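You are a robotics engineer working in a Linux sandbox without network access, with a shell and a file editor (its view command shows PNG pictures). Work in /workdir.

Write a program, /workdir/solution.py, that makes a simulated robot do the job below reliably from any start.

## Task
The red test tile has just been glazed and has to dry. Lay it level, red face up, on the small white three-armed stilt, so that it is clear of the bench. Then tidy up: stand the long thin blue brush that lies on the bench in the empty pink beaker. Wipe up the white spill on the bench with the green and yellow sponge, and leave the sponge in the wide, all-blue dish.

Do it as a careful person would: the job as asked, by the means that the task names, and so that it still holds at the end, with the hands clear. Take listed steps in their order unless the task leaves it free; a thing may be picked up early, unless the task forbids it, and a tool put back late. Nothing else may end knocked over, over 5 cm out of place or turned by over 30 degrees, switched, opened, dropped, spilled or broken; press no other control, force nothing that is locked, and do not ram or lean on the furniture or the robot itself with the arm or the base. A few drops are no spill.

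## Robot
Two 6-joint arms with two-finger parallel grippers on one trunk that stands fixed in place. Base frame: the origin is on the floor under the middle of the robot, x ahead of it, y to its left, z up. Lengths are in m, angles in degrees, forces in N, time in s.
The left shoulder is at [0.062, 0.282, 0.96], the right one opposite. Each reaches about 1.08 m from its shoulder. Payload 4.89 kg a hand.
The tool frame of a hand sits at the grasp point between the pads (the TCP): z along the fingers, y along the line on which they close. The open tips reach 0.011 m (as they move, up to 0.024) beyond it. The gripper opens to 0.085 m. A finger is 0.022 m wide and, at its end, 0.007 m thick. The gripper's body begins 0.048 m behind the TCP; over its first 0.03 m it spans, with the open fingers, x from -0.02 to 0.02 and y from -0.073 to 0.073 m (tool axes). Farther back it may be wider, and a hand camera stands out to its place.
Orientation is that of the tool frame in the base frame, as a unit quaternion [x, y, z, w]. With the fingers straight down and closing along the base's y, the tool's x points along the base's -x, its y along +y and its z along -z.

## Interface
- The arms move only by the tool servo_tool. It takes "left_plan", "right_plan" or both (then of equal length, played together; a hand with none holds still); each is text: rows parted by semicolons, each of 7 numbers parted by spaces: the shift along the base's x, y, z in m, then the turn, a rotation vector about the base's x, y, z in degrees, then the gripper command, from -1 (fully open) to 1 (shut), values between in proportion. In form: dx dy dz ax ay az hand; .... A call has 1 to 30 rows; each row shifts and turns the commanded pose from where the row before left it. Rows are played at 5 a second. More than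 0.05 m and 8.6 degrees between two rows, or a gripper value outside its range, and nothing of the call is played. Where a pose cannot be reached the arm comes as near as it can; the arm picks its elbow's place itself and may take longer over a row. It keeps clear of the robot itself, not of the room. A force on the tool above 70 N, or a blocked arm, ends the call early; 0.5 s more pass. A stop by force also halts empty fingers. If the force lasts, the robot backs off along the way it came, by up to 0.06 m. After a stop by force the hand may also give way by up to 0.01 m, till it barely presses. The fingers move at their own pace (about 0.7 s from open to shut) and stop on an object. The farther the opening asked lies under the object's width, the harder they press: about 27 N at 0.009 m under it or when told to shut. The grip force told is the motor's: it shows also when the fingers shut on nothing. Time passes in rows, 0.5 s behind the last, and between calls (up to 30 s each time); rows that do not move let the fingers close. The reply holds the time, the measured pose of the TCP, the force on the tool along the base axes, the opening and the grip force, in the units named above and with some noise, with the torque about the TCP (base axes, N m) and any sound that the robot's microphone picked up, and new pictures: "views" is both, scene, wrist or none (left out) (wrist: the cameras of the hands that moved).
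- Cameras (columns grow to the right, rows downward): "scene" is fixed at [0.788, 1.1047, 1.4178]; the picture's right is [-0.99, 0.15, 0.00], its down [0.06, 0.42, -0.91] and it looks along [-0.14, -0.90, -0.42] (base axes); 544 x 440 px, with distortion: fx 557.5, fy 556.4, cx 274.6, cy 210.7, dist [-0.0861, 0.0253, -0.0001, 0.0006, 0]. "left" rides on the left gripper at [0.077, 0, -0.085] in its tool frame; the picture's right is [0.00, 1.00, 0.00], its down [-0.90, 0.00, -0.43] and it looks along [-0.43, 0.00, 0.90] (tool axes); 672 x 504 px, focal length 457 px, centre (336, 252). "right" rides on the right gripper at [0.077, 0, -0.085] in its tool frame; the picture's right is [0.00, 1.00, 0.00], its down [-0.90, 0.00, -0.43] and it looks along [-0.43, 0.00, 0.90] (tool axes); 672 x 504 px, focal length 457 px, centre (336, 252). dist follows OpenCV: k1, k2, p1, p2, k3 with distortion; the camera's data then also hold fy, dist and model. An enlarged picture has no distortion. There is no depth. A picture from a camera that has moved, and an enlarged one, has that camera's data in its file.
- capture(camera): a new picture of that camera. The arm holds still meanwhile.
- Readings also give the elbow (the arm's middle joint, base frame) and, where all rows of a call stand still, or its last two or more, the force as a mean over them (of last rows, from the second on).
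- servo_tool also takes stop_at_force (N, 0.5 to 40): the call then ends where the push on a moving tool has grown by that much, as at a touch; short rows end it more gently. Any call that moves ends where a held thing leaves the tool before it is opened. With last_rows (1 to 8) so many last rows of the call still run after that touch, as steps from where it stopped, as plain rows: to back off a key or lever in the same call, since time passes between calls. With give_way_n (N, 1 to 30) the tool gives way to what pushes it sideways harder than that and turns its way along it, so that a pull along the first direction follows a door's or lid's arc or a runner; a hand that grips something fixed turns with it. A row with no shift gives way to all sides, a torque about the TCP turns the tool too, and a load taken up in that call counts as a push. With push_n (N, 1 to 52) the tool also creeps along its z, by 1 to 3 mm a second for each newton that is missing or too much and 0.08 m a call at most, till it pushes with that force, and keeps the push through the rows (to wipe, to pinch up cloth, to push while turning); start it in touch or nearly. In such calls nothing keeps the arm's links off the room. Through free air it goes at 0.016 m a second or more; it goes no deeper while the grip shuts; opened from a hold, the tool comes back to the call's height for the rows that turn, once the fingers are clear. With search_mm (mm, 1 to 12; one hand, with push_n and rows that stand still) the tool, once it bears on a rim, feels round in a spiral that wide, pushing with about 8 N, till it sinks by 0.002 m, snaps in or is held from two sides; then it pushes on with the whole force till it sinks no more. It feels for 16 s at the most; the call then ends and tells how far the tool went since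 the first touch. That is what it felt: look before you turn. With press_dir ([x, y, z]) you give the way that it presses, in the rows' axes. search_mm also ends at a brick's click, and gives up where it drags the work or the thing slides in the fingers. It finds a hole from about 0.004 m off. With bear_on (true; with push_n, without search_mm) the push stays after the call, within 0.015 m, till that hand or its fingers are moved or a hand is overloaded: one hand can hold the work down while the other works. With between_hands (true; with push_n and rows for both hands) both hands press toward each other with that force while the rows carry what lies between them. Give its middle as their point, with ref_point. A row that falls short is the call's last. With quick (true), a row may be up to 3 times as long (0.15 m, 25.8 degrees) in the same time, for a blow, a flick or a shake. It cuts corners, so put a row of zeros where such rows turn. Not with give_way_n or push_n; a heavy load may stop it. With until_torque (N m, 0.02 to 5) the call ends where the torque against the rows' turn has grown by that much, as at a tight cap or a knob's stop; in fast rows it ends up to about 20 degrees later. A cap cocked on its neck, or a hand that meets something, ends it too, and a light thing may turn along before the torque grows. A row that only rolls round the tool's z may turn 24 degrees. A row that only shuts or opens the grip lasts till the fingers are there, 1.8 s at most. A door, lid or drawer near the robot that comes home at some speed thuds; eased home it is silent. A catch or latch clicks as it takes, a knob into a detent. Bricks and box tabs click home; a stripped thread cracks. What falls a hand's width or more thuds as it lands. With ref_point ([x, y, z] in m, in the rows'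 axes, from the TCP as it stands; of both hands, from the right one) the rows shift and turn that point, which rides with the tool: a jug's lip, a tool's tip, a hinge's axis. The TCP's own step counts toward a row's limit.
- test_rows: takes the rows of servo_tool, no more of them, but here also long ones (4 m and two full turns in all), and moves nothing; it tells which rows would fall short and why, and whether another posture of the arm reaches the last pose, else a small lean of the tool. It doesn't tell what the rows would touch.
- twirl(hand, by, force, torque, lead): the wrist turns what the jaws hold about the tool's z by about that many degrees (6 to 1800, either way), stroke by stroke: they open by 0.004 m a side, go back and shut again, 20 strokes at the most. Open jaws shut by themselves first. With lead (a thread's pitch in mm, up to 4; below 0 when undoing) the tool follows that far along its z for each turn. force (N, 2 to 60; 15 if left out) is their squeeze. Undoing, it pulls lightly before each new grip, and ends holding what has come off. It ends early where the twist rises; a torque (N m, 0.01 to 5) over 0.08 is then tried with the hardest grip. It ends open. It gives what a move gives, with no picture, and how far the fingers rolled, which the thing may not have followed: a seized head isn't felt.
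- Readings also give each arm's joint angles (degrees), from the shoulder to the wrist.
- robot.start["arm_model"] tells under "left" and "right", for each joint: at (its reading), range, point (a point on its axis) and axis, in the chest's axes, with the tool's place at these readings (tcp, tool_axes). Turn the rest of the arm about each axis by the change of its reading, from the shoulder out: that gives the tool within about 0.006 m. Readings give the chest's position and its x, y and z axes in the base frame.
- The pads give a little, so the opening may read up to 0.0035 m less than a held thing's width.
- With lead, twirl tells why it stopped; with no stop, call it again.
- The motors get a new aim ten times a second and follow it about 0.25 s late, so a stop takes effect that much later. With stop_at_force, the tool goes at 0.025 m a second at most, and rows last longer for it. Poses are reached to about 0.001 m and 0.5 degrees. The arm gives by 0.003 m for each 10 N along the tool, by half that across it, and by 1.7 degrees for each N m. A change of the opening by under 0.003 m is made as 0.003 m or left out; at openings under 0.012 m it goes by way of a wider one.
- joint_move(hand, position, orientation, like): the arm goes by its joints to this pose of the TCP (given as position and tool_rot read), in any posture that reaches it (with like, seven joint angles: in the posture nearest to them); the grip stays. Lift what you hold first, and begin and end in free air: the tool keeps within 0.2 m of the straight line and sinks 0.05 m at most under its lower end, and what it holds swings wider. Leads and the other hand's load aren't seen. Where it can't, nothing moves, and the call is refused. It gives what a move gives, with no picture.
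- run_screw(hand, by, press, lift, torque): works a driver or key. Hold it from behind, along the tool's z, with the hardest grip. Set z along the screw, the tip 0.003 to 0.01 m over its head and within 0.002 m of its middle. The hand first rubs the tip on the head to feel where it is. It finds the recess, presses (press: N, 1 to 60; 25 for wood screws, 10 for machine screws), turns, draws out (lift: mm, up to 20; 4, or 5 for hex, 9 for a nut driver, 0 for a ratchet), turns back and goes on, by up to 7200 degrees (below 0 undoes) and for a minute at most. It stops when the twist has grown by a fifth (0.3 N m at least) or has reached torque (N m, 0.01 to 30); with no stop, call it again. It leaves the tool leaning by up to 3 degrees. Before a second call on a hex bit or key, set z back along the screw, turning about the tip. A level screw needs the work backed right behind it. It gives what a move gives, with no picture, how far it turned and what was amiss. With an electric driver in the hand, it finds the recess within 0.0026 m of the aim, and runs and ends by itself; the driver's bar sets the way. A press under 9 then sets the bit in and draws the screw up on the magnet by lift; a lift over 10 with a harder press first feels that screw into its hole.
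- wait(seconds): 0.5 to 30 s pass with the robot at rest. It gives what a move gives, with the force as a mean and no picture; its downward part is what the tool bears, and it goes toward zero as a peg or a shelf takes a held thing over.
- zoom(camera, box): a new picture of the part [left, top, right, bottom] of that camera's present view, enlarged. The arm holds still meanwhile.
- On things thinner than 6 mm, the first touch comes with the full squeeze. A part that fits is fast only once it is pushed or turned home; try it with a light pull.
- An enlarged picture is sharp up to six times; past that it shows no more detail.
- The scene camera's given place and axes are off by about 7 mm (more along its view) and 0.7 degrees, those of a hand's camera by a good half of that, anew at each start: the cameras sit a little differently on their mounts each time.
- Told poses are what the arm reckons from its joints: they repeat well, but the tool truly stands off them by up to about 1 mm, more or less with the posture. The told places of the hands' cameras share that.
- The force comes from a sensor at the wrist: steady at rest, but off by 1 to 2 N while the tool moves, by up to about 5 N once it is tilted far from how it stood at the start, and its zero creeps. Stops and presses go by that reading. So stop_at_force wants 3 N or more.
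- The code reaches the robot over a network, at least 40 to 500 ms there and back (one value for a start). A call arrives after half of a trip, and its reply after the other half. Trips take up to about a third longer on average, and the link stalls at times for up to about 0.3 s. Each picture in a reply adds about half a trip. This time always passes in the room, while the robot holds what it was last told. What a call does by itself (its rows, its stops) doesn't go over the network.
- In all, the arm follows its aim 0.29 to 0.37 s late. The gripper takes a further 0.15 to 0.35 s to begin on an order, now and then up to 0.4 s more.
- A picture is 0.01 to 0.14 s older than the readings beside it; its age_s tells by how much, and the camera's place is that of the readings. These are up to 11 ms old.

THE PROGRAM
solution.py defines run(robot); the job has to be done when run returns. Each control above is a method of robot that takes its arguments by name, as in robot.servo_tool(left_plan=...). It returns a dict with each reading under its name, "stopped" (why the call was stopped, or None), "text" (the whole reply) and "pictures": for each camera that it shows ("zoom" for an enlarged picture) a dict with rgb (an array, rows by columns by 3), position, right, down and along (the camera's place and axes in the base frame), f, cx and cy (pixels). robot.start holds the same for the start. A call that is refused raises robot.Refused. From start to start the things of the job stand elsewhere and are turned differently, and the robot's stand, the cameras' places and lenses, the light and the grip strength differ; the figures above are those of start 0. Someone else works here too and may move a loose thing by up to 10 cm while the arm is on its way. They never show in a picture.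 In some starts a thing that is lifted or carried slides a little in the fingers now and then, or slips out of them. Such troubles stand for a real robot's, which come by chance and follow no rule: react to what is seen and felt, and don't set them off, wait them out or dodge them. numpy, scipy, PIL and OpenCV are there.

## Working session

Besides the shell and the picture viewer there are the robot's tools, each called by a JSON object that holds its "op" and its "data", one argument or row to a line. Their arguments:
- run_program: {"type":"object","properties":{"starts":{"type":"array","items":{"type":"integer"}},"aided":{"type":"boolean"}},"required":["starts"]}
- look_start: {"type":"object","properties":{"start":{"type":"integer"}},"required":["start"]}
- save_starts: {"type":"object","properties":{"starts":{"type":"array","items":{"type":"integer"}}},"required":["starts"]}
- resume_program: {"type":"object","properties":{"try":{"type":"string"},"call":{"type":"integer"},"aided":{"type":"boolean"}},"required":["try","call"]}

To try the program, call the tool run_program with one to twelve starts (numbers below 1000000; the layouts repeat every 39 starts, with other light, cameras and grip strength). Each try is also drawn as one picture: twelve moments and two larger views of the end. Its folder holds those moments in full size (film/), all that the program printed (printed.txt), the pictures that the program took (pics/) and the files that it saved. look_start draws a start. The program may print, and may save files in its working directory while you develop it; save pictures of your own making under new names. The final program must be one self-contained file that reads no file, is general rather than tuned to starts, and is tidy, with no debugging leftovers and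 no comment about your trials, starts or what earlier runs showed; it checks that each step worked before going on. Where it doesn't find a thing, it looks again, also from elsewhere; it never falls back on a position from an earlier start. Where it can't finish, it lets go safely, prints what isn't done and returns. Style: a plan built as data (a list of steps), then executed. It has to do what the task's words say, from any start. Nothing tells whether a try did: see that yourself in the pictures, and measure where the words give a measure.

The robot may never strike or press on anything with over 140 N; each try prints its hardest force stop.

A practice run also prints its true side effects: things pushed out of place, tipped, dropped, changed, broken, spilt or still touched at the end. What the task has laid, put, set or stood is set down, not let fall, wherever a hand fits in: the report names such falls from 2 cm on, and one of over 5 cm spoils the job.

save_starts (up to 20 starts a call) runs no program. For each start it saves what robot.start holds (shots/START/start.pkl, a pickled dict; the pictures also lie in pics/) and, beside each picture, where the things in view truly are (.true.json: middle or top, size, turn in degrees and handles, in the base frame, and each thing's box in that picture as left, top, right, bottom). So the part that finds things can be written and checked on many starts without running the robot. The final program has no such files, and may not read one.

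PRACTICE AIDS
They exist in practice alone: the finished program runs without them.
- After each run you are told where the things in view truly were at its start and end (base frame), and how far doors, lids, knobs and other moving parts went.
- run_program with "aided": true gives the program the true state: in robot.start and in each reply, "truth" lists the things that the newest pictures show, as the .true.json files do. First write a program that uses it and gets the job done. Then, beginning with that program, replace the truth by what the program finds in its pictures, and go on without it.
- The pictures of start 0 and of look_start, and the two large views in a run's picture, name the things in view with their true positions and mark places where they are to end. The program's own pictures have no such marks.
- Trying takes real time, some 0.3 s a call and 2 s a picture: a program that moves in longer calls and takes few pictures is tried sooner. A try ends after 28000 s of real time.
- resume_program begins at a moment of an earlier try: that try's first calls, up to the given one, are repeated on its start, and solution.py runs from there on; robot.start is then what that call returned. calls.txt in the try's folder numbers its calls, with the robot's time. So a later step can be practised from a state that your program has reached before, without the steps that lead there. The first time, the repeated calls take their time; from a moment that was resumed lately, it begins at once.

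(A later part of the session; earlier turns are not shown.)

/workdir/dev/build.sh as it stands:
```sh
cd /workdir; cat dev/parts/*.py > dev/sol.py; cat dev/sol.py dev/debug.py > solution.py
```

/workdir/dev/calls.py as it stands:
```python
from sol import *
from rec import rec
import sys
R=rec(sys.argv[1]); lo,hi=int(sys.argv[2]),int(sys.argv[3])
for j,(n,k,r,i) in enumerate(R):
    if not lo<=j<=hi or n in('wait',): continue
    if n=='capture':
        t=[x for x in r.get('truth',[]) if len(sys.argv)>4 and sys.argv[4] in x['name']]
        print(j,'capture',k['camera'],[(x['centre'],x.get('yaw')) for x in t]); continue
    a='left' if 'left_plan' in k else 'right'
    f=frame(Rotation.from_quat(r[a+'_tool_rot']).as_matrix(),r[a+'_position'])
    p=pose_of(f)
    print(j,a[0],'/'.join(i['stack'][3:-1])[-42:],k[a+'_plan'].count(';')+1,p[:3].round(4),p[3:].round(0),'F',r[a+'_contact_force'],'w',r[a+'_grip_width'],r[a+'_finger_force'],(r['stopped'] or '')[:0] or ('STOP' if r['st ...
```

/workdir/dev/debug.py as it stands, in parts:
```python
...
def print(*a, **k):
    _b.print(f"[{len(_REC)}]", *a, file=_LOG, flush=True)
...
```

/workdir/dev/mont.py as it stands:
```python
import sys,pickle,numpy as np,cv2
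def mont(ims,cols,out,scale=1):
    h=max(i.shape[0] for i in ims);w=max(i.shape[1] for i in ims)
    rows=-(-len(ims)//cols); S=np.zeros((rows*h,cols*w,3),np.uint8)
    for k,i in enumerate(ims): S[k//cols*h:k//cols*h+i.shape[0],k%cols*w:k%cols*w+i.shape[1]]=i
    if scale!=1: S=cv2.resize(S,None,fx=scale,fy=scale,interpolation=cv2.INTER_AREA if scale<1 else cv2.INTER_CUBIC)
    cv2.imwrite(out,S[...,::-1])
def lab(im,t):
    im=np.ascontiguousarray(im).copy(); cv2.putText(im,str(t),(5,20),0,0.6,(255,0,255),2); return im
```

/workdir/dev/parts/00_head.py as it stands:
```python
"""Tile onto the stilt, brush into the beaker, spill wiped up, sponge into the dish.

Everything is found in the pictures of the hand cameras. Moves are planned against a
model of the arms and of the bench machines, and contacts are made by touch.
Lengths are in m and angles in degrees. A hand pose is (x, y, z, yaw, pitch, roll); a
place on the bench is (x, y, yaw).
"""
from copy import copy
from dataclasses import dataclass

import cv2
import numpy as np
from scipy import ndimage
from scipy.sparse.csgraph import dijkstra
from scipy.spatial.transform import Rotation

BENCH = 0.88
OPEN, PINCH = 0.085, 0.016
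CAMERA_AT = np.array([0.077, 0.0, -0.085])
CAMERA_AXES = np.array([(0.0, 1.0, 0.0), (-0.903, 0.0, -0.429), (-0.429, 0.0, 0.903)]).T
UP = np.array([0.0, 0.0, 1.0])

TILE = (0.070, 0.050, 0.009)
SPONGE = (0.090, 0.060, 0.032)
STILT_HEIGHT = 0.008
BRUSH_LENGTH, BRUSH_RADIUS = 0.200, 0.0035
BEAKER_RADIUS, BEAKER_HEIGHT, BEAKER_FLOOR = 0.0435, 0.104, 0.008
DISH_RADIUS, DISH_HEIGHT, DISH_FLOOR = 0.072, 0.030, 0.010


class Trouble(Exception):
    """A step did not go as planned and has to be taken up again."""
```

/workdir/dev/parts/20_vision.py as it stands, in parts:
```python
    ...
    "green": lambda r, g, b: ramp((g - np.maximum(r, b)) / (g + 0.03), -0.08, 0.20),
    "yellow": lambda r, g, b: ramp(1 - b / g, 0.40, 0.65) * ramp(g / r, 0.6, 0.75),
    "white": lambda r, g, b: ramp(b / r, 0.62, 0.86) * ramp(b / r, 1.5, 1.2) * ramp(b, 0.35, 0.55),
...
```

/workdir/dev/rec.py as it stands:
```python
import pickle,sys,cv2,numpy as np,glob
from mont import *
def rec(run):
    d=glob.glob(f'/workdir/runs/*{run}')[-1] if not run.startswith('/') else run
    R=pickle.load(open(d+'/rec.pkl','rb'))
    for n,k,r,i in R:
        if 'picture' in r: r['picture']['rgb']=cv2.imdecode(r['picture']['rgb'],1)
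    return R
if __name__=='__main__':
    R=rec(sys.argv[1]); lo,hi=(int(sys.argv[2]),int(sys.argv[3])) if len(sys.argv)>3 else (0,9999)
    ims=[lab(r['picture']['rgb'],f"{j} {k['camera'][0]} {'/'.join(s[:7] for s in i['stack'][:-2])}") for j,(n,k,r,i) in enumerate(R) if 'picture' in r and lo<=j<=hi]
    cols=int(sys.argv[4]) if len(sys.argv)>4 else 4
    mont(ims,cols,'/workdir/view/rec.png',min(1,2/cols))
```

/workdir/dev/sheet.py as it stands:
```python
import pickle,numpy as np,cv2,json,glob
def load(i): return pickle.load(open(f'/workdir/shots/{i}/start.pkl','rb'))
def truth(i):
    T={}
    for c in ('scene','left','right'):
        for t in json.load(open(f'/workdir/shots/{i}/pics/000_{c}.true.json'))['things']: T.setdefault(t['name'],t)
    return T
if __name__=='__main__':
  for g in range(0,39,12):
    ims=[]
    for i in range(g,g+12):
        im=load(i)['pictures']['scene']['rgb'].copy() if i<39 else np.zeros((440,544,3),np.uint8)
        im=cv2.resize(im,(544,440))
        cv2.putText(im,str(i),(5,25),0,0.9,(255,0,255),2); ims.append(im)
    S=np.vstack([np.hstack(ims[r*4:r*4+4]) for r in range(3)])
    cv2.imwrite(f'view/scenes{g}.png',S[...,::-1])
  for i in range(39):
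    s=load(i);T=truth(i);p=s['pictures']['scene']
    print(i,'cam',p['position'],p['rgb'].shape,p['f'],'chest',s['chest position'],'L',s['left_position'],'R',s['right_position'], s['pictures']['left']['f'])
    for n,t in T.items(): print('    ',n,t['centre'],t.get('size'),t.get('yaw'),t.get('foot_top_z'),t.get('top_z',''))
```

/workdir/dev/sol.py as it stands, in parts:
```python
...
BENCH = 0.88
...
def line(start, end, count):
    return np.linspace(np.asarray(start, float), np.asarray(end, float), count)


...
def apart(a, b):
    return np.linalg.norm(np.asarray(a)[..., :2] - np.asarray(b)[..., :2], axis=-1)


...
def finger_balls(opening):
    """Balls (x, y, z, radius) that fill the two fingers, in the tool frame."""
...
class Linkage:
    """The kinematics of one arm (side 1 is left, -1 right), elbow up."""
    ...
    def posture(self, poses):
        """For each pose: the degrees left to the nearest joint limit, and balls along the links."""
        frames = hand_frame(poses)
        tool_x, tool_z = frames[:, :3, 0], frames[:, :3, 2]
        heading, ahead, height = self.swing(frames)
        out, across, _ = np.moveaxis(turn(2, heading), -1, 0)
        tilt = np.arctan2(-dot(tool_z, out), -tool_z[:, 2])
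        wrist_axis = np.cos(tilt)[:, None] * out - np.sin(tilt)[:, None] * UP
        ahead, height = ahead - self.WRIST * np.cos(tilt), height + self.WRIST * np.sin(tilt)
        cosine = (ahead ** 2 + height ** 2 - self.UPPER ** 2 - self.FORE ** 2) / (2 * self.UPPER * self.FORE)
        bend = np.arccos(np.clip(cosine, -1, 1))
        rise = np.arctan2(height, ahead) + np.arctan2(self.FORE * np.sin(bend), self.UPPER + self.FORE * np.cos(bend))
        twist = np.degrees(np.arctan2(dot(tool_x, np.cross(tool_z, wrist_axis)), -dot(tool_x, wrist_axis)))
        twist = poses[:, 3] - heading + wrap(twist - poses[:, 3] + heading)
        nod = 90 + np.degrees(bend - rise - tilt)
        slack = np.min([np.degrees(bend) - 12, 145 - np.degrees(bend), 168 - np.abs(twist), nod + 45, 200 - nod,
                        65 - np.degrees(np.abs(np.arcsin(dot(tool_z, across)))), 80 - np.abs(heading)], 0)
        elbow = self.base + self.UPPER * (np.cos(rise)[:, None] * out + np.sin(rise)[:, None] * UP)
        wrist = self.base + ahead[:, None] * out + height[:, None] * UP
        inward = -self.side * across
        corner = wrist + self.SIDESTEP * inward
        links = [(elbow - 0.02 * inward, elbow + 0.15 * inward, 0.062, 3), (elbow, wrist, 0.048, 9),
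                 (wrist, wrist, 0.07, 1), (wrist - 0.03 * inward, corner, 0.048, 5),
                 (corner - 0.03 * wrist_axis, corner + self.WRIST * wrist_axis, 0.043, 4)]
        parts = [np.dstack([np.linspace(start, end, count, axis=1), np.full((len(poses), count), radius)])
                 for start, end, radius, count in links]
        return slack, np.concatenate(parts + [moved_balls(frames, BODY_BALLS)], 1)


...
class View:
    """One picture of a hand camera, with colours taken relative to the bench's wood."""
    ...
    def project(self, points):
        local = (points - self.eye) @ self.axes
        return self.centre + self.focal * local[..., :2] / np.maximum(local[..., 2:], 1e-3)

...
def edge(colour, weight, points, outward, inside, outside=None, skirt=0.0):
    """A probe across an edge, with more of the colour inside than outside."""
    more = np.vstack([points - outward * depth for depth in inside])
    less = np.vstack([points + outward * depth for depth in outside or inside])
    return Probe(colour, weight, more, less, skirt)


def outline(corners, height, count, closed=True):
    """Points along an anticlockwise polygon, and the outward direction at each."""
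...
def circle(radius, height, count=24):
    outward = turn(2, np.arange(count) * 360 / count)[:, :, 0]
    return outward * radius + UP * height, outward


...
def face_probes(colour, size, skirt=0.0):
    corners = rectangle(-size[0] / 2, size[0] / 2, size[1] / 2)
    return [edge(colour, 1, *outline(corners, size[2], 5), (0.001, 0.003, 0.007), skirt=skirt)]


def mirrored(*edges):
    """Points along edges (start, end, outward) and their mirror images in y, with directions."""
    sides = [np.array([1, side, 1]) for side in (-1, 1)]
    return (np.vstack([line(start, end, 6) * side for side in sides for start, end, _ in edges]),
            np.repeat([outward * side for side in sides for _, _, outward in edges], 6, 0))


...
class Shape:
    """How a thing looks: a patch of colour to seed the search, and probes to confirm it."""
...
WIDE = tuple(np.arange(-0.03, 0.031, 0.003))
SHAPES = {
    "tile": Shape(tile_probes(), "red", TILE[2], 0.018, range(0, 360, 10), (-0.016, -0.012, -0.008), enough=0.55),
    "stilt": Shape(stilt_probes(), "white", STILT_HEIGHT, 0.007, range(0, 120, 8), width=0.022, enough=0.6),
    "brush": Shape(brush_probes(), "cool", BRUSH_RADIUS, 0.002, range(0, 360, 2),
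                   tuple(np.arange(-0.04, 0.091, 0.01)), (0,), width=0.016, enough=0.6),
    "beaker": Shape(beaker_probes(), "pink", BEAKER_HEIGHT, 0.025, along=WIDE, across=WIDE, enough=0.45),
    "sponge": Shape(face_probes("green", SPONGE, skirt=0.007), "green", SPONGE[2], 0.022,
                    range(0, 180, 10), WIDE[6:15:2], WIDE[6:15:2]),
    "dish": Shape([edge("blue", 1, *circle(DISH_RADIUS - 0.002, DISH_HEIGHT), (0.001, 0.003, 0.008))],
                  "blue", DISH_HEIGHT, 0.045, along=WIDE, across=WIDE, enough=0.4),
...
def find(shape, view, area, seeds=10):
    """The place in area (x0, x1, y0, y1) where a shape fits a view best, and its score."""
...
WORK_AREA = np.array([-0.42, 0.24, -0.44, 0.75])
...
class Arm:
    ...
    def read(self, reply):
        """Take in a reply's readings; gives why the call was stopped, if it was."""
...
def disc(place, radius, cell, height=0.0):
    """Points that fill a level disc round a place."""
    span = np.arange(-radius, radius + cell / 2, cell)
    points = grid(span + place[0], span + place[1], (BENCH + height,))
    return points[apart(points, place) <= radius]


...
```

View /workdir/view/rec.png

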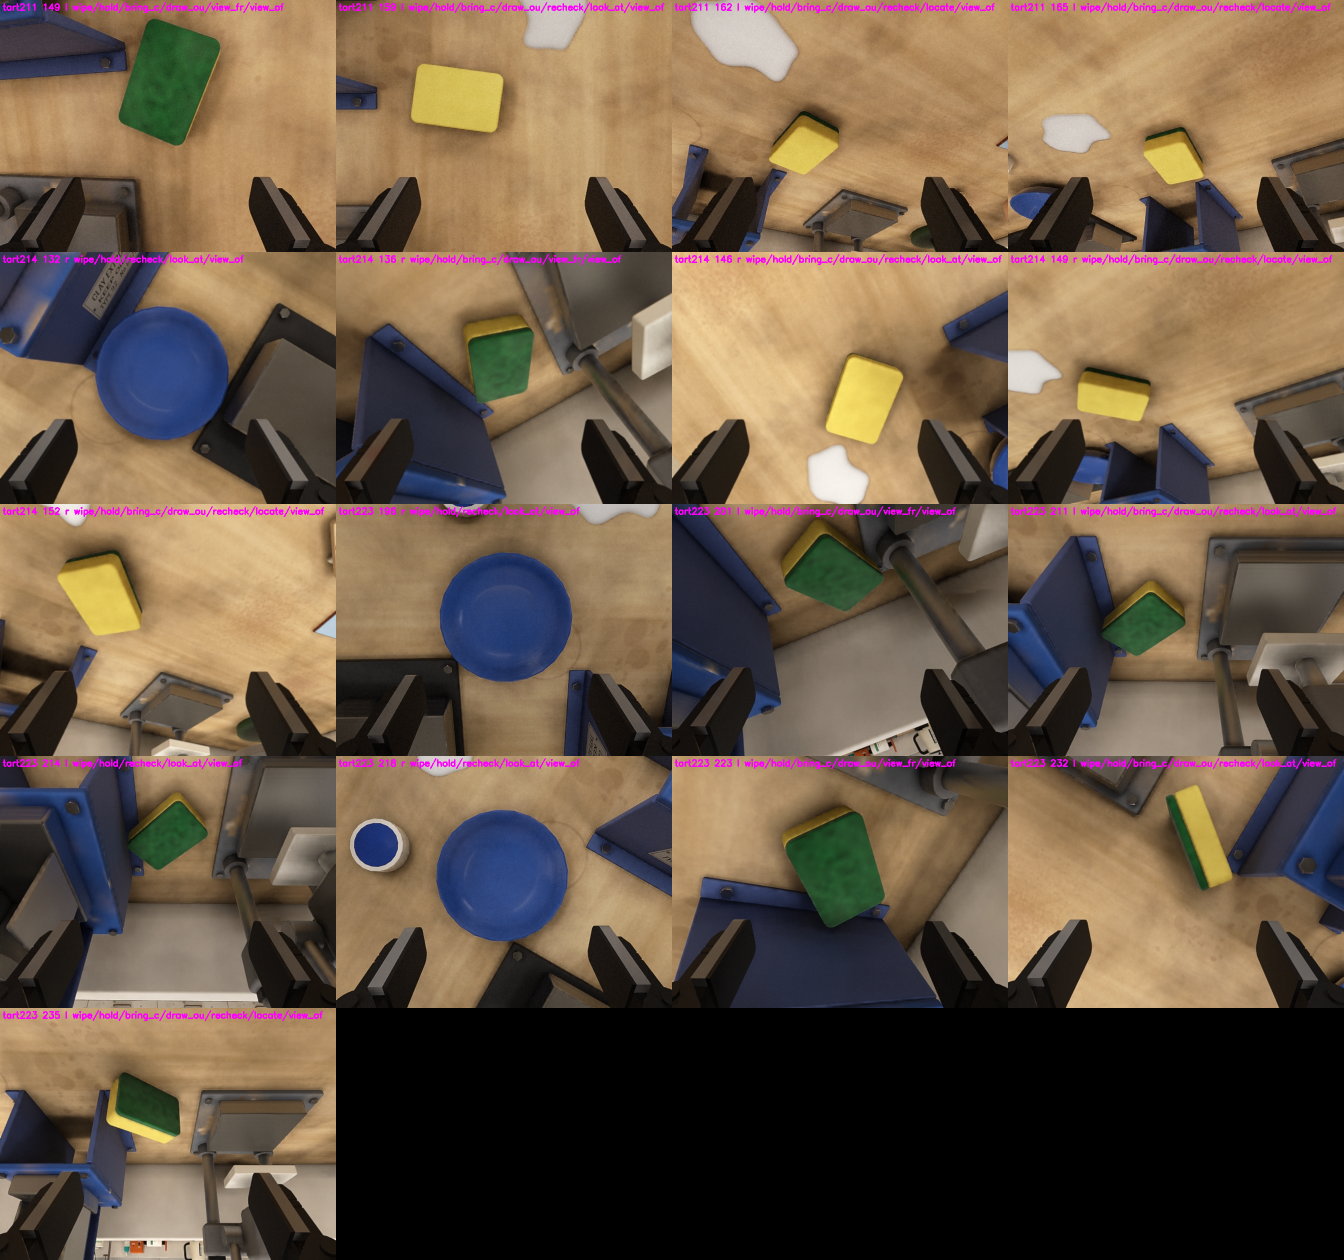

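```bash
cd /workdir/dev; python calls.py 015_start205 116 136 sponge | cut -c1-130; sed -n '/\[11[0-9]\]/,/\[135\]/p' ../runs/015_start205/log.txt | head -12;  python calls.py 015_start223 52 62 tile;  python calls.py 015_start223 76 87 tile; python calls.py 015_start223 104 110 tile; python calls.py 015_start211 58 64 tile; grep "load tile\|lower tile" ../runs/015_start{202,211,223}/log.txt | cut -c13-; grep "Trouble\|STOPPED\|SOUND" ../runs/015_start{195,202,213,230,232,233}/log.txt | cut -c13-170
```

```text
116 r see_stain/view_of/travel/go/move/glide 12 [ 0.6969 -0.1975  1.0622] [-60. -10.   0.] F [0.2, -0.2, -0.2] w 0.0851 0.0 
118 capture right [([0.842, 0.111, 0.896], None)]
119 r check/look_at/view_of/travel/go/move/glide 10 [0.7992 0.0471 1.0489] [-120.  -25.   -0.] F [-0.9, -1.7, 0.2] w 0.0851 0.1 
121 capture right [([0.842, 0.111, 0.896], None)]
122 r check/look_at/view_of/travel/go/move/glide 19 [ 0.7609 -0.3871  1.0506] [ 0.  5. -0.] F [-0.4, -0.1, 0.0] w 0.0851 0.1 
124 capture right [([0.842, 0.111, 0.896], None)]
125 r check/look_at/view_of/travel/go/move/glide 19 [0.7994 0.0499 1.0483] [-120.  -25.    0.] F [-0.2, -0.6, -0.2] w 0.0851 0.0 
127 capture right [([0.842, 0.111, 0.896], None)]
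128 r check/look_at/view_of/travel/go/move/glide 12 [ 0.7573 -0.4101  1.0498] [-150.  -25.   -0.] F [-1.1, -1.5, 0.3] w 0.0851 0.1
130 capture right [([0.842, 0.111, 0.896], None)]
131 r check/look_at/view_of/travel/go/move/glide 12 [0.7991 0.0477 1.0495] [-120.  -25.   -0.] F [-0.9, -0.7, -0.3] w 0.0851 0.1 
133 capture right [([0.842, 0.111, 0.896], None)]
134 r check/look_at/view_of/travel/go/move/glide 16 [ 0.7642 -0.3676  1.0493] [-30.   5.   0.] F [-0.3, -0.7, 0.2] w 0.0851 0.0 
136 capture right [([0.842, 0.111, 0.896], None)]
[115] locate beaker 1 [ 0.0025 -0.002   0.    ]
[115] blue 216
[119] stain 1407 0 4404 1 1.0
[122] locate sponge 1 [2.0e-04 3.8e-03 7.5e-01]
[125] locate dish 1 [-0.0072 -0.0025  0.    ]
[128] locate sponge 1 [ 3.0e-04 -1.5e-03  7.5e-01]
[131] locate dish 1 [0.006  0.0035 0.    ]
[134] locate sponge 1 [-1.0e-04  1.5e-03 -2.5e-01]
[137] locate dish 1 [-0.006  -0.0007  0.    ]
[140] locate sponge 1 [ 0.     -0.0022 -0.5   ]
[143] locate dish 1 [0.006  0.0007 0.    ]
[146] locate sponge 1 [-0.      0.0019 -0.25  ]
52 r hold/pick/reach_down/touch/glide 7 [ 0.4174 -0.0131  0.9   ] [-69.  -0.   0.] F [-0.2, -0.1, 0.1] w 0.07 0.1 
53 r hold/pick/reach_down/touch/glide 8 [ 0.4178 -0.013   0.8964] [-68.   0.   0.] F [0.1, 0.5, 1.0] w 0.0703 0.0 STOP
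54 r hold/pick/reach_down/move/glide 3 [ 0.4174 -0.0131  0.9024] [-69.  -0.  -0.] F [0.0, 0.1, -0.1] w 0.0703 0.0 
55 r hold/pick/set_opening 3 [ 0.4174 -0.0131  0.9025] [-69.  -0.  -0.] F [-0.1, -0.2, -0.4] w 0.05 26.4 
56 r hold/pick/move/glide 6 [ 0.4171 -0.013   0.9275] [-69.  -0.  -0.] F [-0.1, 0.3, -0.9] w 0.05 26.4 
58 capture right [([0.416, -0.011, 0.909], -159.0), ([0.765, 0.1, 1.009], None)]
59 r iew_from_near/view_of/travel/go/move/glide 5 [0.3868 0.0071 0.9805] [-59.  -0.   0.] F [-0.1, 0.1, 0.1] w 0.0245 2.1 STOP
62 r set_opening 3 [0.387  0.0071 0.9803] [-59.  -0.  -0.] F [0.2, 0.5, -0.1] w 0.0199 0.1 
76 r hold/pick/reach_down/touch/glide 8 [ 0.4078 -0.0082  0.8965] [-64.  -0.   0.] F [-0.2, 0.8, 0.5] w 0.0703 0.0 STOP
77 r hold/pick/reach_down/move/glide 3 [ 0.4078 -0.0074  0.9025] [-64.   0.  -0.] F [-0.1, 0.5, -0.5] w 0.0703 0.1 
78 r hold/pick/set_opening 3 [ 0.4078 -0.0074  0.9024] [-64.   0.  -0.] F [0.2, 0.4, -0.3] w 0.05 27.1 
79 r hold/pick/move/glide 6 [ 0.4074 -0.0072  0.9273] [-64.   0.  -0.] F [0.2, 0.5, -1.0] w 0.05 26.5 
81 capture right [([0.406, -0.005, 0.909], -154.0), ([0.765, 0.1, 1.009], None)]
82 r iew_from_near/view_of/travel/go/move/glide 4 [0.3709 0.0143 1.0021] [-60.   0.  -0.] F [0.5, 0.4, -0.6] w 0.05 26.9 
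84 capture right [([0.37, 0.016, 0.98], -150.0), ([0.765, 0.1, 1.009], None), ([0.743, 0.058, 1.233], None)]
85 r lower/travel/go/move/glide 5 [0.3473 0.0575 0.9338] [-60.   0.  -0.] F [0.0, 0.3, 0.0] w 0.0392 0.1 STOP
104 r hold/pick/set_opening 3 [0.3998 0.0377 0.8972] [-31.   0.   0.] F [-0.2, 0.2, -0.4] w 0.07 27.2 
105 r hold/pick/move/glide 6 [0.3998 0.0377 0.9222] [-31.   0.   0.] F [0.3, 0.3, -1.3] w 0.07 26.8 
107 capture right [([0.398, 0.038, 0.909], 149.0), ([0.765, 0.1, 1.009], None)]
108 r iew_from_near/view_of/travel/go/move/glide 4 [0.3918 0.0341 1.0019] [-30.   0.   0.] F [0.0, 0.1, -0.2] w 0.0563 1.7 STOP
58 l hold/pick/set_opening 3 [ 0.6628 -0.0578  0.9028] [49.  0. -0.] F [0.3, 0.4, -0.2] w 0.0499 26.5 
59 l hold/pick/move/glide 6 [ 0.6625 -0.0575  0.9278] [49.  0. -0.] F [0.3, 0.8, -0.9] w 0.0499 26.7 
61 capture left [([0.663, -0.057, 0.909], -42.0), ([1.015, 0.15, 1.009], None)]
62 l iew_from_near/view_of/travel/go/move/glide 19 [0.745  0.0768 0.9743] [47. -0. -0.] F [0.0, 0.5, 0.2] w 0.0299 1.7 STOP
64 l set_opening 3 [0.745  0.0769 0.9744] [48.  0. -0.] F [0.2, 0.0, 0.2] w 0.02 0.0 
start202/log.txt:[83] load tile 0.0501 38.0 [0.57] [0.77] 0.68 [-3.   4.   2.6]
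start202/log.txt:[108] load tile 0.0501 38.0 [0.49] [0.78] 0.64 [-6.9  5.9  1.1]
start202/log.txt:[114] load tile 0.0501 37.2 [0.19] [0.78] 0.6 [-2.   9.  -2.1]
start202/log.txt:[117] lower tile False True 0.0075
start211/log.txt:[62] load tile 0.0499 26.9 [0.53] [0.77] 0.62 [0.  2.9 2.8]
start211/log.txt:[86] load tile 0.0499 26.8 [0.57] [0.78] 0.67 [0.6 1.6 1.9]
start211/log.txt:[92] load tile 0.0499 27.2 [0.1] [0.78] 0.71 [-2.1  6.1 -0.6]
start211/log.txt:[95] lower tile False True 0.0039
start223/log.txt:[59] load tile 0.05 27.0 [0.55] [0.77] 0.58 [ 0.9 -0.9 -1.3]
start223/log.txt:[82] load tile 0.05 26.1 [0.5] [0.77] 0.54 [-0.2  0.3  0. ]
start223/log.txt:[108] load tile 0.07 26.9 [0.52] [0.82] 0.69 [ 3.2 -3.3 -2.1]
start223/log.txt:[130] load tile 0.07 26.5 [0.72] [0.84] 0.73 [-0.4  0.1  0.8]
start223/log.txt:[136] load tile 0.07 27.0 [0.68] [0.84] 0.75 [-2.4  3.4  3.6]
start223/log.txt:[139] lower tile False True 0.0
start195/log.txt:[132] STOPPED stopped in row 15 (left hand): the held thing left the tool; the commanded pose is now the measured one ['carry_out', 'attempt'
start202/log.txt:[58] STOPPED stopped in row 6 (left hand): the held thing left the tool; the commanded pose is now the measured one ['carry_out', 'attempt', 
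start202/log.txt:[58] Trouble: the left hand did not get to its pose (stopped in row 6 (left hand): the held thing left the tool; the commanded pose is now th
start202/log.txt:[84] STOPPED stopped in row 6 (left hand): the held thing left the tool; the commanded pose is now the measured one ['carry_out', 'attempt', 
start202/log.txt:[84] Trouble: the left hand did not get to its pose (stopped in row 6 (left hand): the held thing left the tool; the commanded pose is now th
start202/log.txt:[139] STOPPED stopped in row 6 (left hand): the held thing left the tool; the commanded pose is now the measured one ['carry_out', 'attempt',
start202/log.txt:[139] Trouble: the left hand did not get to its pose (stopped in row 6 (left hand): the held thing left the tool; the commanded pose is now t
start202/log.txt:[163] STOPPED stopped in row 19 (left hand): the held thing left the tool; the commanded pose is now the measured one ['carry_out', 'attempt'
start202/log.txt:[163] Trouble: the left hand did not get to its pose (stopped in row 19 (left hand): the held thing left the tool; the commanded pose is now 
start232/log.txt:[136] STOPPED stopped in row 20 (right hand): the held thing left the tool; the commanded pose is now the measured one ['carry_out', 'attempt
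start232/log.txt:[201] Trouble: no good grip on the sponge was found.
start233/log.txt:[132] STOPPED stopped in row 26 (right hand): the held thing left the tool; the commanded pose is now the measured one ['carry_out', 'attempt
```

```bash
cd /workdir/dev; python calls.py 015_start214 234 238 | cut -c1-150; python - <<'E'
import pickle,glob,numpy as np
from sol import *
R=pickle.load(open('/workdir/runs/015_start214/rec.pkl','rb'))
for j in (235,236,237):
    n,k,r,i=R[j]
    if n=='servo_tool':
        rows=np.array([[float(v) for v in x.split()] for x in k['left_plan'].split(';')]); print(j,rows.sum(0).round(3),r['left_joint angles'] if 'left_joint angles' in r else [ (kk,v) for kk,v in r.items() if 'joint' in kk][0])
E
for s in 195 201 202 213 230 232 233; do echo == $s; python calls.py 015_start$s 100 260 | grep "draw_out/\(set_op\|glide\|touch\)" | cut -c1-3,32-150; done; grep -h "load brush" ../runs/01[15]*/log.txt | awk '{print $6,$7,$8,$9,$10,$11,$12}' | sort | head -8
```

```text
235 capture right []
236 r d/survey/view_of/travel/park/go/move/glide 9 [ 0.3796 -0.4695  1.2495] [-0. -0.  0.] F [-0.1, -0.5, 0.1] w 0.0853 0.0 
237 l hold/survey/view_of/travel/go/move/glide 5 [0.3558 0.4307 1.1654] [ 0. 26.  0.] F [0.0, 0.3, -0.3] w 0.0853 0.1 
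== 195
129t/touch/glide 11 [0.9425 0.134  0.9124] [-38.   8.  18.] F [0.0, 0.0, 0.9] w 0.0852 0.1 
130t/set_opening 3 [0.9415 0.1327 0.917 ] [-38.   7.  18.] F [-2.4, -1.8, 8.3] w 0.0196 14.9 
131t/glide 30 [0.8547 0.1334 0.9111] [-38.   8.  18.] F [0.2, 0.3, 0.8] w 0.0156 0.0 STOP
132t/set_opening 3 [0.8546 0.1335 0.9114] [-38.   8.  18.] F [0.4, 0.0, 0.9] w 0.0852 0.0 
149t/touch/glide 11 [0.9254 0.147  0.9069] [-35.   7.   0.] F [-0.1, -0.1, 0.6] w 0.0852 0.1 
150t/set_opening 3 [0.9258 0.1477 0.912 ] [-35.   8.   0.] F [-0.2, 0.4, 6.9] w 0.0221 24.0 
151t/glide 30 [0.7513 0.1479 0.9098] [-35.   8.   1.] F [6.1, -0.1, 10.0] w 0.0223 22.8 
152t/glide 25 [0.6037 0.147  0.9076] [-35.   8.   0.] F [6.8, 0.2, 11.4] w 0.0228 23.4 
153t/set_opening 3 [0.6051 0.1466 0.911 ] [-35.   8.   0.] F [0.2, -0.1, 0.6] w 0.0852 0.1 
== 201
== 202
== 213
== 230
155t/touch/glide 11 [0.8977 0.1569 0.9063] [-9.  0. -0.] F [-0.9, 0.5, 1.5] w 0.0851 0.1 
156t/set_opening 3 [0.8979 0.1574 0.9109] [-9.  0.  0.] F [1.6, 1.5, 9.4] w 0.0207 28.5 
157t/glide 30 [0.7532 0.0565 0.9093] [-9.  0.  0.] F [7.0, 5.3, 12.9] w 0.0207 27.4 
158t/glide 25 [ 0.637  -0.0264  0.9083] [-9.  0.  0.] F [8.5, 6.3, 15.9] w 0.0211 28.5 
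159t/set_opening 3 [ 0.6376 -0.0263  0.9116] [-10.   0.   0.] F [0.6, 0.8, 0.6] w 0.0851 0.1 
== 232
133t/touch/glide 14 [1.008  0.0084 0.9131] [-156.  -38.   18.] F [0.3, -0.1, 0.5] w 0.0851 0.1 
134t/set_opening 3 [1.0071 0.0099 0.9178] [-156.  -38.   18.] F [-1.1, 1.6, 5.4] w 0.0192 11.7 
135t/glide 20 [0.8928 0.0062 0.9093] [-156.  -37.   18.] F [1.5, 0.1, 0.5] w 0.0157 0.0 STOP
136t/set_opening 3 [0.8923 0.0064 0.9095] [-156.  -38.   18.] F [0.0, 0.5, 1.1] w 0.0848 0.1 
219t/touch/glide 11 [0.9188 0.0668 0.9141] [165. -15. -18.] F [0.6, -0.4, 0.4] w 0.0848 0.2 
220t/set_opening 3 [0.9186 0.0666 0.9143] [165. -15. -18.] F [0.6, 1.0, 1.8] w 0.0221 24.4 
221t/glide 27 [ 0.8054 -0.0466  0.9143] [165. -15. -18.] F [1.5, 0.7, 1.3] w 0.0221 25.0 
222t/set_opening 3 [ 0.8053 -0.0466  0.9144] [165. -15. -18.] F [0.8, 0.3, 0.4] w 0.0851 0.0 
== 233
129t/touch/glide 12 [0.9603 0.0155 0.9134] [ 64.  22. -18.] F [1.0, 0.6, 1.4] w 0.0853 0.0 
130t/set_opening 3 [0.9598 0.0173 0.9182] [ 64.  23. -18.] F [-2.0, 1.3, 8.2] w 0.0176 12.5 
131t/glide 30 [0.813  0.0158 0.9106] [ 64.  22. -18.] F [1.4, 1.3, 0.8] w 0.0172 0.0 STOP
132t/set_opening 3 [0.8132 0.0157 0.9108] [ 64.  22. -18.] F [1.3, 0.7, 1.1] w 0.0853 0.0 
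[0.07] [0.29] 0.07 [-1.4 1.4 2.6] 
[0.09] [0.11] 0.11 [ 5. -9.5 -9.6]
[0.09] [0.27] 0.11 [2. 0.1 3.2] 
[0.11] [0.29] 0.2 [-19. 27.7 40.5] 
[0.18] [0.29] 0.22 [-2.4 -3.4 -8.4] 
[0.19] [0.29] 0.2 [-6.7 6.5 10.1] 
[0.1] [0.11] 0.11 [ 4. -8. -6.]
[0.23] [0.23] 0.28 [-3.7 5.7 2.6] Traceback (most recent call last):
  File "<stdin>", line 7, in <module>
KeyError: 'left_plan'
```

```bash
cd /workdir/dev; python - <<'E'
import pickle,glob,numpy as np
from sol import *
R=pickle.load(open('/workdir/runs/015_start214/rec.pkl','rb'))
n,k,r,i=R[237]
rows=np.array([[float(v) for v in x.split()] for x in k['left_plan'].split(';')]); print(rows.sum(0).round(3),[ (kk,v) for kk,v in r.items() if 'joint' in kk][0])
p0=np.array([.38,.47,1.25,0,0,0]); g=p0+np.array([*rows.sum(0)[:3],0,-rows.sum(0)[4],0]); print(g, Linkage(1).posture(np.array([g,[0.3558,0.4307,1.1654,0,26,0]]))[0])
from sheet import load
print([(j['range']) for j in load(0)['arm_model']['left']['joints']] if 'joints' in load(0)['arm_model']['left'] else load(0)['arm_model']['left'])
# extremes of joint angles in all runs
A=[]
for d in glob.glob('/workdir/runs/01[15]*'):
    for n,k,r,i in pickle.load(open(d+'/rec.pkl','rb')):
        if n=='servo_tool' and 'left_plan' in k: A.append([v for kk,v in r.items() if 'joint' in kk and 'left' in kk][0])
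A=np.array(A); print(A.min(0),A.max(0))
E
```

```text
[-3.4000e-02 -5.5000e-02 -1.1500e-01  1.0500e-01 -3.4771e+01 -3.4300e-01
 -5.0000e+00] ('left_joint angles', [-47.2, -50.9, 0.0, 122.4, 89.7, 71.8, -44.3])
[ 0.34645  0.4153   1.13475  0.      34.7706   0.     ] [14.6879846  22.48259975]
{'at': [-0.67, -8.17, 0.0, 82.82, 74.57, 90.01, -0.69], 'range': [[-170.0, 170.0], [-95.0, 112.0], [0.0, 0.0], [2.0, 164.0], [-66.0, 273.0], [-170.0, 170.0], [-175.0, 175.0]], 'point': [[0.06, 0.42, 0.0], [0.0616, 0.282, 0.0], [0.0616, 0.282, 0.0], [-0.0003, 0.4123, 0.4207], [0.3777, 0.4167, 0.5244], [0.3791, 0.2897, 0.5244], [0.479, 0.2909, 0.4243]], 'axis': [[0.0, 0.0, -1.0], [-0.0116, 0.9999, 0.0], [0.0, 0.0, 0.0], [-0.0116, 0.9999, 0.0], [0.0116, -0.9999, 0.0], [0.9999, 0.0116, -0.0013], [0.0013, -0.0001, 1.0]], 'slides': [False, False, False, False, False, False, False], 'tcp': [0.4788, 0.2909, 0.2823], 'tool_axes': [[-1.0, 0.0005, 0.0013], [0.0005, 1.0, 0.0001], [-0.0013, 0.0001, -1.0]]}
[ -62.1  -51.3    0.    13.7    9.9   28.3 -158.5] [ 48.7  69.9   0.  126.8 199.1 143.9 159.2]
```

```bash
cd /workdir/dev; python - <<'E'
def edit(p,*pairs):
    s=open(p).read()
    for a,b in pairs:
        assert s.count(a)==1,(p,a,s.count(a))
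        s=s.replace(a,b)
    open(p,'w').write(s)
edit('parts/10_geom.py',("80 - np.abs(heading)], 0)","80 - np.abs(heading),\n                        138 - np.degrees(rise)], 0)"))
edit('parts/20_vision.py',
('''def mirrored(*edges):''','''def on_edge_probes():
    """The sponge on a long edge, with its green face toward +y."""
    x, top, y = np.array(SPONGE) / (2, 1, 2)
    seam = y - SCOURER
    yellow = outline([(-x, seam), (-x, -y), (x, -y), (x, seam)], top, 5, closed=False)
    green = outline([(x, seam), (x, y), (-x, y), (-x, seam)], top, 5, closed=False)
    between = line((-0.04, seam, top), (0.04, seam, top), 9)
    return [edge("yellow", 1, *yellow, (0.001, 0.003, 0.007), skirt=top),
            edge("green", 1, *green, (0.001, 0.003), skirt=top),
            edge("green", 1, between, np.array([0, -1, 0]), (0.001, 0.003)),
            edge("yellow", 1, between, np.array([0, 1, 0]), (0.001, 0.003))]


def mirrored(*edges):'''),
('''skirt=0.007), "green", SPONGE[2], 0.022,
                    range(0, 180, 10), WIDE[6:15:2], WIDE[6:15:2]),
''','''skirt=SCOURER), "green", SPONGE[2], 0.022,
                    range(0, 180, 10), WIDE[6:15:2], WIDE[6:15:2]),
    "sponge upturned": Shape(face_probes("yellow", SPONGE, skirt=SPONGE[2] - SCOURER), "yellow", SPONGE[2], 0.022,
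                             range(0, 180, 10), WIDE[6:15:2], WIDE[6:15:2]),
    "sponge on edge": Shape(on_edge_probes(), "yellow", SPONGE[1], 0.014, range(0, 360, 10), WIDE[::3], WIDE[::2]),
'''))
edit('parts/00_head.py',("SPONGE = (0.090, 0.060, 0.032)\n","SPONGE, SCOURER = (0.090, 0.060, 0.032), 0.007\n"))
E
sh build.sh; cat > tlook.py <<'E'
from sol import *
from rec import rec
import sys
for spec in sys.argv[1:]:
    run,lo,hi=spec.split(':'); R=rec(run)
    for j,(n,k,r,i) in enumerate(R):
        if n=='capture' and int(lo)<=j<=int(hi) and not i.get('load'):
            T=[t for t in r.get('truth',[]) if t['name']=='sponge']
            v=View(r['picture'],i['frame'],i['err'],finger_balls(i['width']))
            area=WORK_AREA+np.repeat(i['anchor'][:2],2); out=f"{run[-3:]} {j} d={np.linalg.norm(v.eye-T[0]['centre']) if T else 0:.2f}"
            for s in ('sponge','sponge upturned','sponge on edge'):
                p,sc=find(SHAPES[s],v,area); out+=f" | {sc:.2f} "+(f"{1000*apart(p,T[0]['centre']):4.0f} {p[2]:4.0f}" if T and p is not None else '         ')
            print(out)
E
python tlook.py 015_start211:140:200 015_start214:130:160 015_start223:200:280
```

```text
211 142 d=0.27 | 0.76    3   67 | 0.36    1   67 | 0.20    4   91
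211 145 d=0.43 | 0.04  228  120 | 0.00           | 0.00          
211 149 d=0.21 | 0.79    1   67 | 0.32    2   66 | 0.21   15   67
211 159 d=0.27 | 0.09  148   88 | 0.35    3  172 | 0.17   24  352
211 162 d=0.34 | 0.16  434   44 | 0.56    2   -8 | 0.22   91   82
211 165 d=0.36 | 0.12  136   51 | 0.50    4  173 | 0.22   15  172
211 168 d=0.34 | 0.09  105   41 | 0.50    8   -8 | 0.28   81   -8
211 173 d=0.41 | 0.07  148   86 | 0.59    4   -8 | 0.18    9  172
211 176 d=0.50 | 0.09  349  100 | 0.28   14  170 | 0.18   57   -7
211 179 d=0.30 | 0.05  526  108 | 0.24   22   82 | 0.12   31  263
211 182 d=0.49 | 0.19  456  163 | 0.32    8  169 | 0.21  423  304
211 186 d=0.67 | 0.14  178   90 | 0.56    9   -8 | 0.25   68  172
211 190 d=0.66 | 0.00           | 0.45    7   -8 | 0.23   57  172
211 194 d=0.71 | 0.20  488  121 | 0.07  509    0 | 0.14  505  260
211 197 d=0.74 | 0.20  553   53 | 0.07  545  124 | 0.18  551   46
214 132 d=0.39 | 0.06  408   81 | 0.00           | 0.00          
214 136 d=0.25 | 0.90    2  153 | 0.20   32  155 | 0.25   88  243
214 146 d=0.28 | 0.09  113   85 | 0.48    3   42 | 0.19   28   42
214 149 d=0.35 | 0.10   85   59 | 0.46   10   42 | 0.32   81   42
214 152 d=0.28 | 0.16  449   47 | 0.66    6   42 | 0.24   52   42
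214 155 d=0.26 | 0.22  432  118 | 0.57    6   42 | 0.24   46  222
214 160 d=0.42 | 0.10  138   91 | 0.48    8   42 | 0.17   55  133
223 201 d=0.25 | 0.87    1   30 | 0.35    6   30 | 0.23   84  300
223 211 d=0.30 | 0.78    3  133 | 0.23   24   90 | 0.24   85  220
223 214 d=0.32 | 0.77    3  132 | 0.47    6  133 | 0.34   54  312
223 218 d=0.42 | 0.07  398   93 | 0.00           | 0.00          
223 223 d=0.21 | 0.63    4  132 | 0.28   21   43 | 0.29   73  222
223 232 d=0.24 | 0.29   33   52 | 0.23    7   51 | 0.56    3   51
223 235 d=0.31 | 0.46    7   74 | 0.31   22  162 | 0.60    3   52
223 239 d=0.37 | 0.25  345  165 | 0.30   30  142 | 0.38   29   54
223 243 d=0.30 | 0.11   15   30 | 0.30   11   52 | 0.52    2   52
223 248 d=0.50 | 0.11    3   30 | 0.26   13   52 | 0.46    1   52
223 252 d=0.50 | 0.49   19   52 | 0.22    8   54 | 0.50    1   52
223 256 d=0.48 | 0.14   30   26 | 0.18   13   10 | 0.21   11   50
223 260 d=0.50 | 0.15  321  100 | 0.00           | 0.00          
223 265 d=0.61 | 0.06   20  102 | 0.18    6   42 | 0.14   18   24
223 269 d=0.83 | 0.18    9   51 | 0.19   18   97 | 0.19   66   87
223 273 d=0.69 | 0.10  291   91 | 0.00           | 0.00          
223 277 d=0.41 | 0.21  380  130 | 0.06  368   19 | 0.12  328  308
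223 280 d=0.37 | 0.23   17   18 | 0.29    8   16 | 0.64    3   52
```

```bash
cd /workdir/dev; cat > tyel.py <<'E'
from sol import *
from rec import rec
for run,js in (('015_start211',(159,162,176,182)),('015_start214',(146,149,152)),('015_start223',(232,243))):
    R=rec(run)
    for j in js:
        n,k,r,i=R[j]; v=View(r['picture'],i['frame'],i['err'],finger_balls(i['width']))
        c=np.array([t for t in r['truth'] if t['name']=='sponge'][0]['centre'])
        def col(P):
            px=v.project(P).round().astype(int); px=px[(px>=0).all(1)&(px<(672,504)).all(1)]; rgb=v.rgb[px[:,1],px[:,0]]; return rgb
        top=col(disc(c,.008,.003,.032 if c[2]<.9 else .06)); ring=col(circle(.075,0,40)[0]+(c[0],c[1],BENCH))
        f=lambda a:f"{np.median(a,0).round(2)} 1-b/g {np.percentile(1-a[:,2]/a[:,1],[10,50,90]).round(2)} g/r {np.percentile(a[:,1]/a[:,0],[10,50,90]).round(2)}"
        print(j,'Y',f(top),' W',f(ring))
E
python tyel.py
```

```text
159 Y [0.96 0.89 0.43] 1-b/g [0.51 0.52 0.53] g/r [0.92 0.93 0.94]  W [0.78 0.64 0.45] 1-b/g [0.28 0.31 0.33] g/r [0.8  0.82 0.84]
162 Y [1.02 0.96 0.44] 1-b/g [0.53 0.54 0.55] g/r [0.94 0.94 0.95]  W [0.79 0.66 0.43] 1-b/g [0.3  0.33 0.54] g/r [0.8  0.82 0.93]
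176 Y [0.97 0.9  0.41] 1-b/g [0.54 0.55 0.56] g/r [0.92 0.93 0.93]  W [0.59 0.5  0.38] 1-b/g [0.11 0.31 0.35] g/r [0.78 0.82 0.91]
182 Y [1.13 1.08 0.5 ] 1-b/g [0.53 0.54 0.55] g/r [0.94 0.95 0.96]  W [0.9  0.73 0.49] 1-b/g [0.32 0.34 0.4 ] g/r [0.81 0.82 0.85]
146 Y [0.92 0.82 0.37] 1-b/g [0.54 0.55 0.55] g/r [0.89 0.9  0.9 ]  W [0.73 0.59 0.41] 1-b/g [0.29 0.31 0.35] g/r [0.78 0.81 0.84]
149 Y [0.99 0.91 0.41] 1-b/g [0.54 0.55 0.55] g/r [0.91 0.92 0.92]  W [0.79 0.66 0.44] 1-b/g [0.29 0.31 0.54] g/r [0.82 0.83 0.92]
152 Y [0.92 0.83 0.37] 1-b/g [0.55 0.55 0.56] g/r [0.89 0.9  0.9 ]  W [0.73 0.6  0.41] 1-b/g [0.29 0.31 0.39] g/r [0.8  0.82 0.86]
232 Y [0.88 0.77 0.34] 1-b/g [0.56 0.56 0.58] g/r [0.87 0.87 0.88]  W [0.67 0.55 0.39] 1-b/g [-0.03  0.3   0.32] g/r [0.81 0.83 0.92]
243 Y [1.   0.92 0.45] 1-b/g [0.5  0.52 0.53] g/r [0.91 0.92 0.92]  W [0.78 0.65 0.45] 1-b/g [-0.2   0.3   0.33] g/r [0.82 0.84 0.98]
```

```bash
cd /workdir/dev; sed -i 's|ramp(1 - b / g, 0.40, 0.65) \* ramp(g / r, 0.6, 0.75)|ramp(1 - b / g, 0.36, 0.52) * ramp(g / r, 0.7, 0.8) * ramp(g / r, 1.2, 1.05)|' parts/20_vision.py; sh build.sh; python tlook.py 015_start211:140:200 015_start214:130:160 015_start223:200:280 | awk '$5>0.35||$9>0.35||$13>0.35'
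```

```text
211 142 d=0.27 | 0.76    3   67 | 0.00           | 0.00          
211 149 d=0.21 | 0.79    1   67 | 0.00           | 0.00          
211 159 d=0.27 | 0.09  148   88 | 0.65    4   -8 | 0.31   24  352
211 162 d=0.34 | 0.16  434   44 | 0.72    3  172 | 0.26   40  352
211 165 d=0.36 | 0.12  136   51 | 0.65    4  173 | 0.31   96   82
211 168 d=0.34 | 0.09  105   41 | 0.64    3  172 | 0.24   25  171
211 173 d=0.41 | 0.07  148   86 | 0.69    4  172 | 0.28   17  171
211 179 d=0.30 | 0.05  526  108 | 0.44    4  173 | 0.22   19  174
211 182 d=0.49 | 0.19  456  163 | 0.40   25   84 | 0.21   41  262
211 186 d=0.67 | 0.14  178   90 | 0.48    8  172 | 0.24   17  352
211 190 d=0.66 | 0.00           | 0.48    2   -9 | 0.24   11  352
214 136 d=0.25 | 0.90    2  153 | 0.13   47   87 | 0.34   88  242
214 146 d=0.28 | 0.09  113   85 | 0.67    3   42 | 0.29   19  221
214 149 d=0.35 | 0.10   85   59 | 0.74    5   42 | 0.26   24  222
214 152 d=0.28 | 0.16  449   47 | 0.68    6   42 | 0.29   30  222
214 155 d=0.26 | 0.22  432  118 | 0.66    5   42 | 0.28   20   42
214 160 d=0.42 | 0.10  138   91 | 0.62    5   42 | 0.28   22   41
223 201 d=0.25 | 0.87    1   30 | 0.16   80  120 | 0.35   38   30
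223 211 d=0.30 | 0.78    3  133 | 0.22   66  130 | 0.49   60  312
223 214 d=0.32 | 0.77    3  132 | 0.11   31  113 | 0.46   54  312
223 223 d=0.21 | 0.63    4  132 | 0.08   65  132 | 0.32   72  222
223 232 d=0.24 | 0.29   33   52 | 0.35   13   52 | 0.82    3   51
223 235 d=0.31 | 0.46    7   74 | 0.34   40   72 | 0.78    3   52
223 239 d=0.37 | 0.25  345  165 | 0.31   20   52 | 0.79    5   52
223 243 d=0.30 | 0.11   15   30 | 0.40   17   54 | 0.80    2   52
223 248 d=0.50 | 0.11    3   30 | 0.35   12   52 | 0.78    1   52
223 252 d=0.50 | 0.49   19   52 | 0.33    9   54 | 0.84    1   52
223 280 d=0.37 | 0.23   17   18 | 0.29   45   51 | 0.82    3   52
```

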